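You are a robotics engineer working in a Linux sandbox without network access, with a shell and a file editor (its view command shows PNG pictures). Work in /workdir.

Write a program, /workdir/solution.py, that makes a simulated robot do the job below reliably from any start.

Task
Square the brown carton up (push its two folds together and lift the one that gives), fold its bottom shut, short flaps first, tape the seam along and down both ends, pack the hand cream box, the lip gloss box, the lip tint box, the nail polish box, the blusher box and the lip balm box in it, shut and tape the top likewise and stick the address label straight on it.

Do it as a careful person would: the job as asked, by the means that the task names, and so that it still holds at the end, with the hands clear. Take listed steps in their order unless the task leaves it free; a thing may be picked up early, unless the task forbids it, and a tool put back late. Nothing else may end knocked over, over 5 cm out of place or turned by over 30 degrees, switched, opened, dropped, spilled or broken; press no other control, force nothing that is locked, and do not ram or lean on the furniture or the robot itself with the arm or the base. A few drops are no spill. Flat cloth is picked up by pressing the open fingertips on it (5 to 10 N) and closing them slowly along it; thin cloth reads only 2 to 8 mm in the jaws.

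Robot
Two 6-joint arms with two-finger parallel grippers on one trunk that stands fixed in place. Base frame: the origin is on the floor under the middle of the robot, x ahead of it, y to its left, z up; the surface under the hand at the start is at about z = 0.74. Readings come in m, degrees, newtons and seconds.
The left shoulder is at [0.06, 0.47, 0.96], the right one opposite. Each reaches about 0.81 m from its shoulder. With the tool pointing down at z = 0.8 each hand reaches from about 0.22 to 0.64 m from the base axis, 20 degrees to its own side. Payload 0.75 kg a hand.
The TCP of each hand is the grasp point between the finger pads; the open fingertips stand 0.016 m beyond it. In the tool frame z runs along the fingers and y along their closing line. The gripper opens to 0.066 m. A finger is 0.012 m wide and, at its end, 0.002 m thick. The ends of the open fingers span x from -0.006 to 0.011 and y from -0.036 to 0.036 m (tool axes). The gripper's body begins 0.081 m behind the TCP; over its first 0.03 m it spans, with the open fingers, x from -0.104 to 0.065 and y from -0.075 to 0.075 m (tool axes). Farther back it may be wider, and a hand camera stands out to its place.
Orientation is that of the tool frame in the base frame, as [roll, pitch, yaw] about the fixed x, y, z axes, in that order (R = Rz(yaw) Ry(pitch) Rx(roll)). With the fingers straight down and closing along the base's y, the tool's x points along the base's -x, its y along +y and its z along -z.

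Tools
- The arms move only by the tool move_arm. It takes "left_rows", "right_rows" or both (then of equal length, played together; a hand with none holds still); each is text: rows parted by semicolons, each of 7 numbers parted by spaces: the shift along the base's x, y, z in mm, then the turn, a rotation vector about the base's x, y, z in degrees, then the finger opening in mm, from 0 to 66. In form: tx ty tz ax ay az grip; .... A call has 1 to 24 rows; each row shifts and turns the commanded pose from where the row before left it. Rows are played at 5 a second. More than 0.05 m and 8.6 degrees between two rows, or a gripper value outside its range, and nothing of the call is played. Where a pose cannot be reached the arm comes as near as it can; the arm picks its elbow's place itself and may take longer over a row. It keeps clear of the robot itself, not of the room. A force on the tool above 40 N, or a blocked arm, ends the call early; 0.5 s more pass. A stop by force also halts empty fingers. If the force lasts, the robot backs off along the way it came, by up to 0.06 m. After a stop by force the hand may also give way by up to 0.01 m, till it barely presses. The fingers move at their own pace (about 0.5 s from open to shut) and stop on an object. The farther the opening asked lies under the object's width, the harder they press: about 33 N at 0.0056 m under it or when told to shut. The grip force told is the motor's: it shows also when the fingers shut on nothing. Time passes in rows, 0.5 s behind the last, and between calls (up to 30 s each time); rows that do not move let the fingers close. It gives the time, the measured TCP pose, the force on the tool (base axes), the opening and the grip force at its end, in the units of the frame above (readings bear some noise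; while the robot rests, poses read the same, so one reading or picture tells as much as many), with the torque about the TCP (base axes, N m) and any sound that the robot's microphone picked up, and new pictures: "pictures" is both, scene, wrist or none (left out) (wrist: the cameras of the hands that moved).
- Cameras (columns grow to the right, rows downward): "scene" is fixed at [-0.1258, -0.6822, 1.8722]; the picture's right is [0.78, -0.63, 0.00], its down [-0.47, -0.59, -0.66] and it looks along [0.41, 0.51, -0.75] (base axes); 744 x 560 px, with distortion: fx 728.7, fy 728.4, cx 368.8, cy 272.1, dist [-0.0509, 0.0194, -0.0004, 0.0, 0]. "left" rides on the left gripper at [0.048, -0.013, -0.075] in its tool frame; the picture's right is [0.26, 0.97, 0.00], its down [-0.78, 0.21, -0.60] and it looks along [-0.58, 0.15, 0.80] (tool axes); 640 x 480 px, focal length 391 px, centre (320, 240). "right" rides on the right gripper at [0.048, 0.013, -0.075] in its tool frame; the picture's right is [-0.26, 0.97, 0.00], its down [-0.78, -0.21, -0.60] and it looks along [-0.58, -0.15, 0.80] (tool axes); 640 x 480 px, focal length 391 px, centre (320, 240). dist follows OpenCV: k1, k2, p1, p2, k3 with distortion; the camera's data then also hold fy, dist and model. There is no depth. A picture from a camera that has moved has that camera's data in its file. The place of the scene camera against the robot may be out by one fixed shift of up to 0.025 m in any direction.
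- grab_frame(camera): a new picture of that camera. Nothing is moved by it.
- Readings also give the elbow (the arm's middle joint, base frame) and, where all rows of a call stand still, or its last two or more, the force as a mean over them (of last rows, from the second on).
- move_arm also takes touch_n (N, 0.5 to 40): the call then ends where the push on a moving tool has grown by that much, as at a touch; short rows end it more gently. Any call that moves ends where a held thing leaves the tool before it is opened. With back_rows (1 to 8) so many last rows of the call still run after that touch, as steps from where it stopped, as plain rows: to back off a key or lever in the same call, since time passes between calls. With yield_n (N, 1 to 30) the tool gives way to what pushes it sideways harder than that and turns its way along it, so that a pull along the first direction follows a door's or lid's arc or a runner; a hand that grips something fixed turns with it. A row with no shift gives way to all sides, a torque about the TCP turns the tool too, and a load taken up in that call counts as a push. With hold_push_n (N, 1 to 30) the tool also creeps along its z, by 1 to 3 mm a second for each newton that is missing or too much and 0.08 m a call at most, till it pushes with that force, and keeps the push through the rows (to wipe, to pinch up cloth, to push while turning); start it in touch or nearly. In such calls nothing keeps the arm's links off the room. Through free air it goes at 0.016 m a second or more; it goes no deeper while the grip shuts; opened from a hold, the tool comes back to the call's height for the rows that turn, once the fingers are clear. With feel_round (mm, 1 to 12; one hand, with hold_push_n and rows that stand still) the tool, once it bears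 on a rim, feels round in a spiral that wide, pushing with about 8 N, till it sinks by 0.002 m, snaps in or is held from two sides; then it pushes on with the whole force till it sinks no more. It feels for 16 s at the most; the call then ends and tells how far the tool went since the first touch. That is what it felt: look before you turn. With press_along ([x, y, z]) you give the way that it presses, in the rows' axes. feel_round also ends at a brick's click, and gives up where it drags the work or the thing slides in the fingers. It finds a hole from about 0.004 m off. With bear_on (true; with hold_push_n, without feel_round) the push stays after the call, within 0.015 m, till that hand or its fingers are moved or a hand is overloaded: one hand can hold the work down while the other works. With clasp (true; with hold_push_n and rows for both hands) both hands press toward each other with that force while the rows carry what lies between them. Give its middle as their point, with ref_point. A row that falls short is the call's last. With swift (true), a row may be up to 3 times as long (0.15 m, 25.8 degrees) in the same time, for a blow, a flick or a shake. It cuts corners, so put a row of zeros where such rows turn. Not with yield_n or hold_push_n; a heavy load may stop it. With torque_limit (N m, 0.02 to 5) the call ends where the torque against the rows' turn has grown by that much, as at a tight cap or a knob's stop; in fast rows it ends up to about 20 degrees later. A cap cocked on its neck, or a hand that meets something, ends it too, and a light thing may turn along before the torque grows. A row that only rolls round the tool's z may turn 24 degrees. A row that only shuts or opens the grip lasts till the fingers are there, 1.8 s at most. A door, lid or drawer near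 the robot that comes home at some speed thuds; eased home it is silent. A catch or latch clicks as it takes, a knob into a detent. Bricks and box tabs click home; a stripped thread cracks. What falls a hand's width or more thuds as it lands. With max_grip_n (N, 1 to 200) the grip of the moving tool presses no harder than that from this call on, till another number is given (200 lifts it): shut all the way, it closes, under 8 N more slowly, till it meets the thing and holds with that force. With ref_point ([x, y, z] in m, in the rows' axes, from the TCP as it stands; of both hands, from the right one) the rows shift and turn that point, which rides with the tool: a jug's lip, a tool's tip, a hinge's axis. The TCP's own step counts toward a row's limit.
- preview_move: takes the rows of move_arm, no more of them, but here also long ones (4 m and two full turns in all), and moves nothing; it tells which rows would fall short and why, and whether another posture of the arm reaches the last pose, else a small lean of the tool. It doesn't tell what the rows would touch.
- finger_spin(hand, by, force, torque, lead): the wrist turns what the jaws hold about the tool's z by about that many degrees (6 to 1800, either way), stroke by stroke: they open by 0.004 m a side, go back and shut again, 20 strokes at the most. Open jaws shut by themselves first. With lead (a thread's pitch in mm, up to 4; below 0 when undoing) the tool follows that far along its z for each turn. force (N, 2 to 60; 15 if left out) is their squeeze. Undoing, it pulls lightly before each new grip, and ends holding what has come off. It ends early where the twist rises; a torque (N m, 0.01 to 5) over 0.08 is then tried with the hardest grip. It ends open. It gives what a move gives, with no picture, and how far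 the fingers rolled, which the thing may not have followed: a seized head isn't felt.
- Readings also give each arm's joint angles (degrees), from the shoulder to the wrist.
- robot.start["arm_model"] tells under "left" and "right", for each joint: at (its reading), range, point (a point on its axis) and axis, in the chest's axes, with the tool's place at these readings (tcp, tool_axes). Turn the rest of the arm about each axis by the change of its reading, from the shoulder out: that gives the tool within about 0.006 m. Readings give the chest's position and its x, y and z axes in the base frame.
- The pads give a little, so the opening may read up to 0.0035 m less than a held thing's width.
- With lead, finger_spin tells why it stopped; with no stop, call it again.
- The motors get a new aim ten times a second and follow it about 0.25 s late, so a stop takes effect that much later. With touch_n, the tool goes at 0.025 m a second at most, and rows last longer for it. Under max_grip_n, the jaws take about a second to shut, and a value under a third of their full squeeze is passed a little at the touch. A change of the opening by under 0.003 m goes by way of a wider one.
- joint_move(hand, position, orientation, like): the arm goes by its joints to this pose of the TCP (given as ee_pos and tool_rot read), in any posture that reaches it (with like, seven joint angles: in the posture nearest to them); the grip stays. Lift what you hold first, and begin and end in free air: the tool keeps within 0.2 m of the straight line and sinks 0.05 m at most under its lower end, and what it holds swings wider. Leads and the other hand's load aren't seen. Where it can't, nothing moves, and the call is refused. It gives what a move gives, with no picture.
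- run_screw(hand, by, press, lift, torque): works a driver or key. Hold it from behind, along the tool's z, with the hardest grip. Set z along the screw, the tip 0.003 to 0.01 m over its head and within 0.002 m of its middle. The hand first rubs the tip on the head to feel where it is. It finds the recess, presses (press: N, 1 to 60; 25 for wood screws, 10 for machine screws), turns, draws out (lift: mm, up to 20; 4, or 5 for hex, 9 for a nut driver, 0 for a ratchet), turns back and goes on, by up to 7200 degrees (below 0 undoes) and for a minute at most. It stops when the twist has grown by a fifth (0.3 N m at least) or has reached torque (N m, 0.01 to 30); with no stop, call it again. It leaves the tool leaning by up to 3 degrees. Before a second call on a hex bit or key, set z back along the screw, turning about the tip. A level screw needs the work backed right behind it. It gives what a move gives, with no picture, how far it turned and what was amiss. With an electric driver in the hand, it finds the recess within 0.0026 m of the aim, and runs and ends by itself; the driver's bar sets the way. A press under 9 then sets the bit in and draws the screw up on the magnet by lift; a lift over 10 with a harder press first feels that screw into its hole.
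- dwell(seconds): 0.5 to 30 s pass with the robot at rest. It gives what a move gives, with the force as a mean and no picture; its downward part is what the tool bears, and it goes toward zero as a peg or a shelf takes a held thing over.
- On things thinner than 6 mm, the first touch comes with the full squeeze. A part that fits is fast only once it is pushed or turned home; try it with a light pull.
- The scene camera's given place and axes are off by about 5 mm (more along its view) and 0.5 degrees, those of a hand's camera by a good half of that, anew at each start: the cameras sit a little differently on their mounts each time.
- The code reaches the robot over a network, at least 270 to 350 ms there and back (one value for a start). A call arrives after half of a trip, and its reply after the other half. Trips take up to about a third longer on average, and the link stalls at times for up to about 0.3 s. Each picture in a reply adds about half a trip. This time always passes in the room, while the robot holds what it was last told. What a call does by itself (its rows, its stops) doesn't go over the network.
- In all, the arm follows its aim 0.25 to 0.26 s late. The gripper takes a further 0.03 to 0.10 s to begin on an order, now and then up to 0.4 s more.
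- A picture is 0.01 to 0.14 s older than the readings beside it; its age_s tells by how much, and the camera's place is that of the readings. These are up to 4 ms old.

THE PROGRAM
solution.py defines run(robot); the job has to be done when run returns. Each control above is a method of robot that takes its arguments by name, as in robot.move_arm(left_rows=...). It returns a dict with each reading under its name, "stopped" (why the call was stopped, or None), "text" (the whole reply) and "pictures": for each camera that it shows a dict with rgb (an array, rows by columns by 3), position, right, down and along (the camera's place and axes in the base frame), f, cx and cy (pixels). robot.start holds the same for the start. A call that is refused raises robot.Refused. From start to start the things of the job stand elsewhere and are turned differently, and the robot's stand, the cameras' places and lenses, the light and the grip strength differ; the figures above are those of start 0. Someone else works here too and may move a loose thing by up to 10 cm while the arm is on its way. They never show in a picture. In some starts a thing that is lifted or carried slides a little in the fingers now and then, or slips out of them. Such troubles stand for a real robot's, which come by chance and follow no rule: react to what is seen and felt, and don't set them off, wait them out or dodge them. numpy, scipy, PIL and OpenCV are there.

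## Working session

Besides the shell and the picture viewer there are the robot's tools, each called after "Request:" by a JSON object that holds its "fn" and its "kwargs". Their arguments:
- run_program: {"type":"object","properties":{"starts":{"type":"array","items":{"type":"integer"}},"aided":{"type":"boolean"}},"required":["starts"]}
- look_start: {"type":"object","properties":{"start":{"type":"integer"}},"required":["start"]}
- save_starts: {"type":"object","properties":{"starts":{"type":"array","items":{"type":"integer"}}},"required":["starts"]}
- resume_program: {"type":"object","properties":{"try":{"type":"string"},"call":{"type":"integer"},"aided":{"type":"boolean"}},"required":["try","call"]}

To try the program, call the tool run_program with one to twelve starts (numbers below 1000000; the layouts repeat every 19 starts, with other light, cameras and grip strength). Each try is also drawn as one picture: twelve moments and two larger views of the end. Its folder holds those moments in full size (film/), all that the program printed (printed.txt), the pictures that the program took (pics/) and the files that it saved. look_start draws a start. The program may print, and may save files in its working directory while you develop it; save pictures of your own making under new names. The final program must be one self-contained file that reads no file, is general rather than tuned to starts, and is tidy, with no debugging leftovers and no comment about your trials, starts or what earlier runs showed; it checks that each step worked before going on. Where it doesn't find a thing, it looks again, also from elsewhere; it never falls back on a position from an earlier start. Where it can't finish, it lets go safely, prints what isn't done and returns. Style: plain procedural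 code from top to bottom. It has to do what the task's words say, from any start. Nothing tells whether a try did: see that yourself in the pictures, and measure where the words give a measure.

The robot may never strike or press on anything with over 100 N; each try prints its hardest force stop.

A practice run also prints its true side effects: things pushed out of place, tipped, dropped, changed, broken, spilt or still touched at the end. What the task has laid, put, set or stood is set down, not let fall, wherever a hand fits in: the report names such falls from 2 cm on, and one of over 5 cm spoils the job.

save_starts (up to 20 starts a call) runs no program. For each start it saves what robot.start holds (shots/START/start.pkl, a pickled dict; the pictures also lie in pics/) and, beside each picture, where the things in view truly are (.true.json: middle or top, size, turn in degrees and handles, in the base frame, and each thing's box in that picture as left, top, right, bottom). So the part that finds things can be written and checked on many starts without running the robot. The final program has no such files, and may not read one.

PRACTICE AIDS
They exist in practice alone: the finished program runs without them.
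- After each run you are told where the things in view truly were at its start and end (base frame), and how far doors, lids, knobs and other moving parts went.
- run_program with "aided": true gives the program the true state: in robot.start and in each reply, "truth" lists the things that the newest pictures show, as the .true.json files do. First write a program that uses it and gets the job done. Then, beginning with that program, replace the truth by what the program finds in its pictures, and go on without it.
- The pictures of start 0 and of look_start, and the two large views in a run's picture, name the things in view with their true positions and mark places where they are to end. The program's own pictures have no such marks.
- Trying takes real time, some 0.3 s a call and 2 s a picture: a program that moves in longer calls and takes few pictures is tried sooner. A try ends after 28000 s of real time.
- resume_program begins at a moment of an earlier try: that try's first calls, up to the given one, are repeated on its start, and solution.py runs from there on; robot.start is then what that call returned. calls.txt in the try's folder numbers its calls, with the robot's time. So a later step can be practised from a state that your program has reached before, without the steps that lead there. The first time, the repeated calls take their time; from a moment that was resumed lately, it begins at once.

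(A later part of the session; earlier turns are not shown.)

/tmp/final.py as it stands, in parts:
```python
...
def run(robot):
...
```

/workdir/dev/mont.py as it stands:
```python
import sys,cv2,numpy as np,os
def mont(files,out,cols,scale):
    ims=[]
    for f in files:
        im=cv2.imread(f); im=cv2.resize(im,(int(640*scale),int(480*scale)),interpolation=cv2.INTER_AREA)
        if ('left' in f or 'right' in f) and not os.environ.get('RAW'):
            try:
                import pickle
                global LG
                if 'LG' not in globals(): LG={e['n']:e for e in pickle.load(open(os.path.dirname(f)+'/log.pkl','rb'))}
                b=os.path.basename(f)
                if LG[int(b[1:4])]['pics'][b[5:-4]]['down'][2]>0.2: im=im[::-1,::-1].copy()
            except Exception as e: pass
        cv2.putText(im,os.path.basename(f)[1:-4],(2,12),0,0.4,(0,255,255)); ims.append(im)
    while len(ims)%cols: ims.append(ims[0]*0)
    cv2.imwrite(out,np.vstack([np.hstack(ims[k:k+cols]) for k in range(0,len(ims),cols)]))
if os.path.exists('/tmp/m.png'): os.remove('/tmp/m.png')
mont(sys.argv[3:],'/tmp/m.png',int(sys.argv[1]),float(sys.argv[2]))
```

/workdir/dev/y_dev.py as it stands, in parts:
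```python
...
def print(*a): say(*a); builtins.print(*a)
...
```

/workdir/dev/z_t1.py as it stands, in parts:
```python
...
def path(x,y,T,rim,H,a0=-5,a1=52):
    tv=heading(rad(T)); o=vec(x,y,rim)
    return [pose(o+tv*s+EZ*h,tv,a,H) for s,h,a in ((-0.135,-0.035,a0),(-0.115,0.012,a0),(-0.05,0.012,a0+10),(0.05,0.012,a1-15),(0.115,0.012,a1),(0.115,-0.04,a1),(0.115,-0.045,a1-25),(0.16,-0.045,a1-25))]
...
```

View /tmp/mend.png

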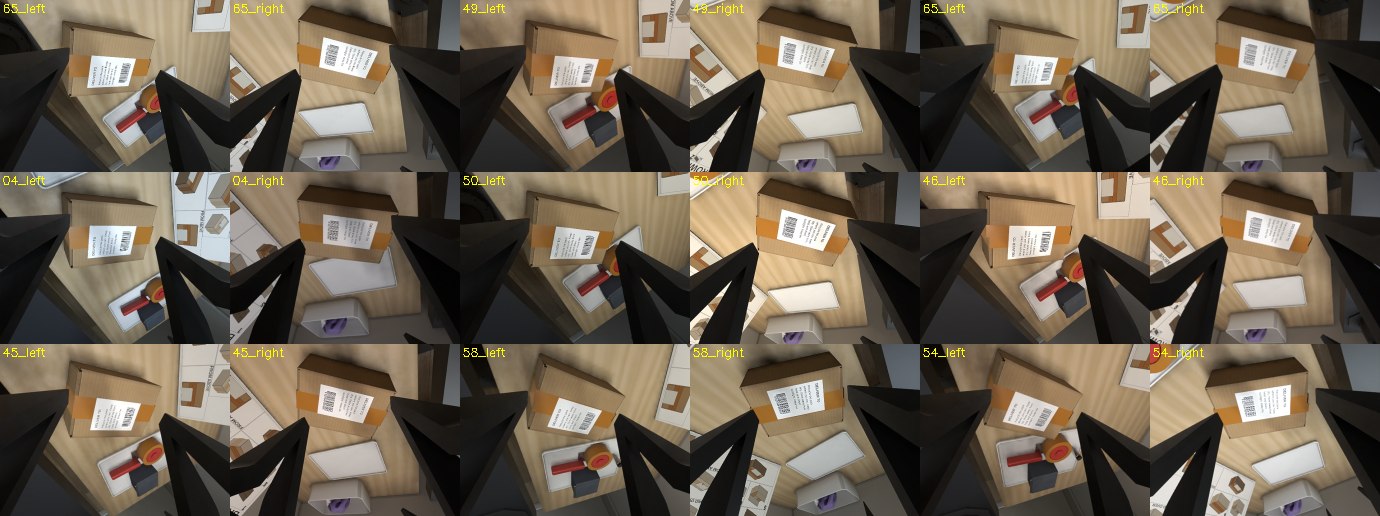

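View /workdir/runs/062_start121/film.png

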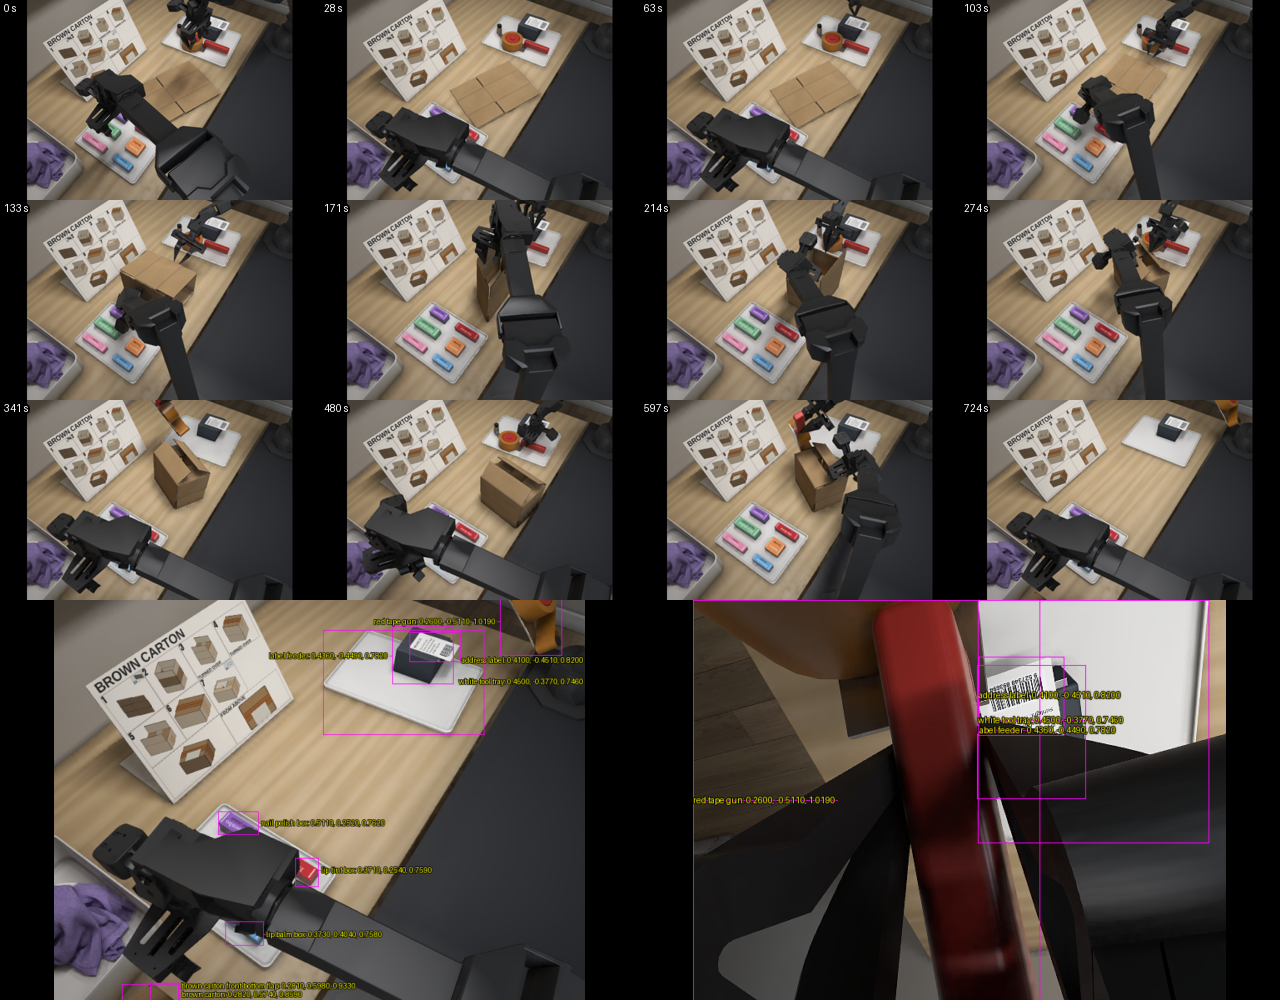

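```bash
cd /workdir/dev; python3 - <<'EOF'
import glob,os,subprocess,shutil
from collections import defaultdict
F=[]
for s in (114,117,118,124,125,128,129,131,132):
    d=f'../runs/062_start{s}/pics'; by=defaultdict(set)
    for p in glob.glob(d+'/*.png'):
        n,c=os.path.basename(p)[:-4].split('_'); by[int(n)].add(c)
    ns=sorted(by); L,R,B={'left'},{'right'},{'left','right'}
    tapes=[(b,c) for a,b,c in zip(ns,ns[1:],ns[2:]) if by[a]==B and by[b]==L and by[c]==R and b-a<=2 and c-b<=2 and a>140]
    packs=[d_ for a,b,c,d_ in zip(ns,ns[1:],ns[2:],ns[3:]) if by[a]==R and by[b]==L and by[c]==R and by[d_]==B and a>240]
    print(s,tapes,packs)
    bottom=[t for t in tapes if t[0]<packs[0]][-1]; top=tapes[-1]
    F+=[f'{d}/{bottom[0]:03d}_left.png',f'{d}/{bottom[1]:03d}_right.png',f'{d}/{packs[0]:03d}_right.png',f'{d}/{top[0]:03d}_left.png',f'{d}/{top[1]:03d}_right.png']
subprocess.run(['python3','mont.py','5','0.34']+F); shutil.copy('/tmp/m.png','/tmp/mchk.png')
EOF
P=../runs/062_start121/pics; python3 mont.py 4 0.45 $P/138_left.png $P/153_left.png $P/204_left.png $P/204_right.png $P/206_left.png $P/216_left.png $P/216_right.png $P/229_left.png; cp /tmp/m.png /tmp/m121.png; tail -50 ../runs/062_start121/calls.txt | cut -c1-110 | tail -30
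```

```text
114 [(197, 198), (437, 438)] [340]
117 [(196, 197), (420, 421)] [323]
118 [(196, 197), (437, 438)] [339]
124 [(215, 216), (473, 474)] [368]
125 [(198, 199), (421, 422)] [324]
128 [(195, 196), (418, 420)] [320]
129 [(195, 196), (517, 518)] [344]
131 [(197, 198), (430, 431)] [324]
132 [(197, 198), (426, 427)] [330]
205 618.8 s move_arm
206 623.9 s move_arm
207 629.1 s move_arm
208 635.1 s move_arm
209 641.0 s move_arm
210 647.0 s move_arm
211 652.9 s move_arm
212 657.1 s move_arm
213 661.6 s move_arm
214 666.1 s move_arm
215 670.3 s move_arm
216 674.7 s move_arm
217 679.0 s move_arm
218 682.7 s move_arm
219 684.1 s move_arm
220 687.0 s move_arm
221 688.9 s move_arm
222 690.1 s move_arm
223 691.8 s move_arm
224 693.0 s move_arm
225 694.7 s move_arm
226 698.2 s move_arm
227 701.7 s move_arm
228 707.4 s move_arm
229 711.1 s move_arm
230 712.6 s move_arm
231 714.4 s move_arm
232 715.9 s move_arm
233 721.6 s move_arm
234 723.3 s move_arm
```

View /tmp/mchk.png

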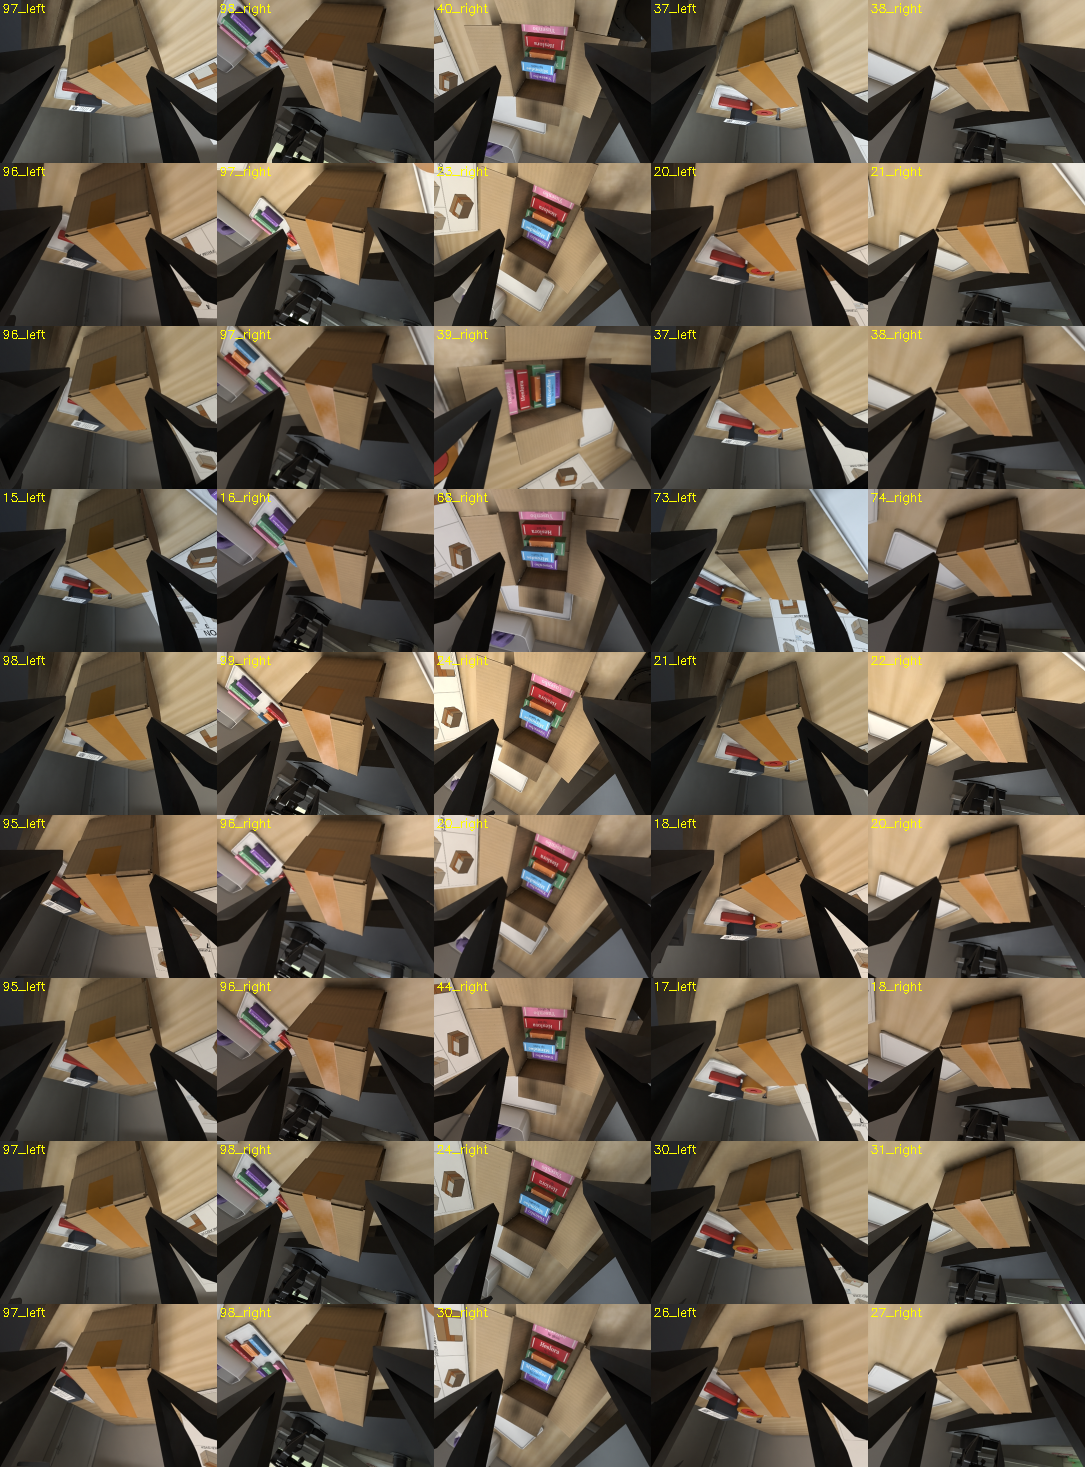

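View /tmp/m121.png

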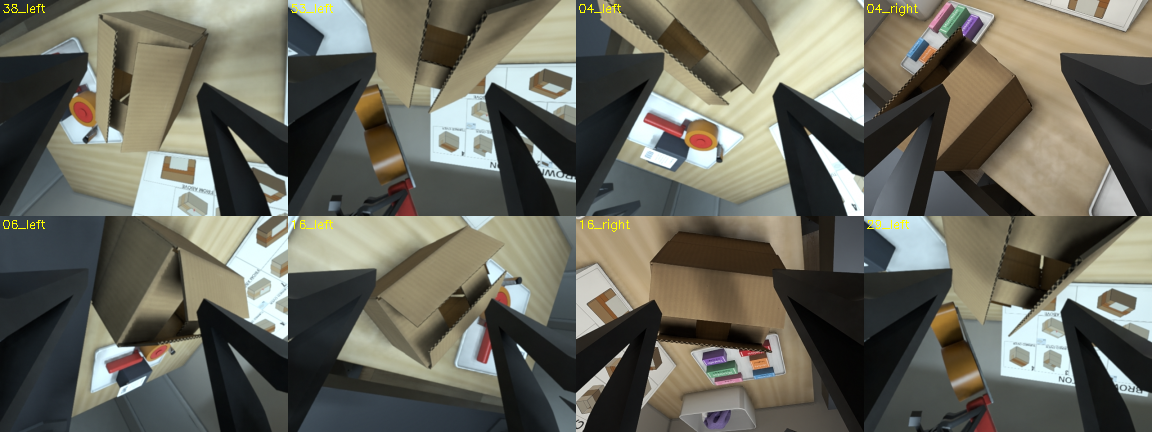

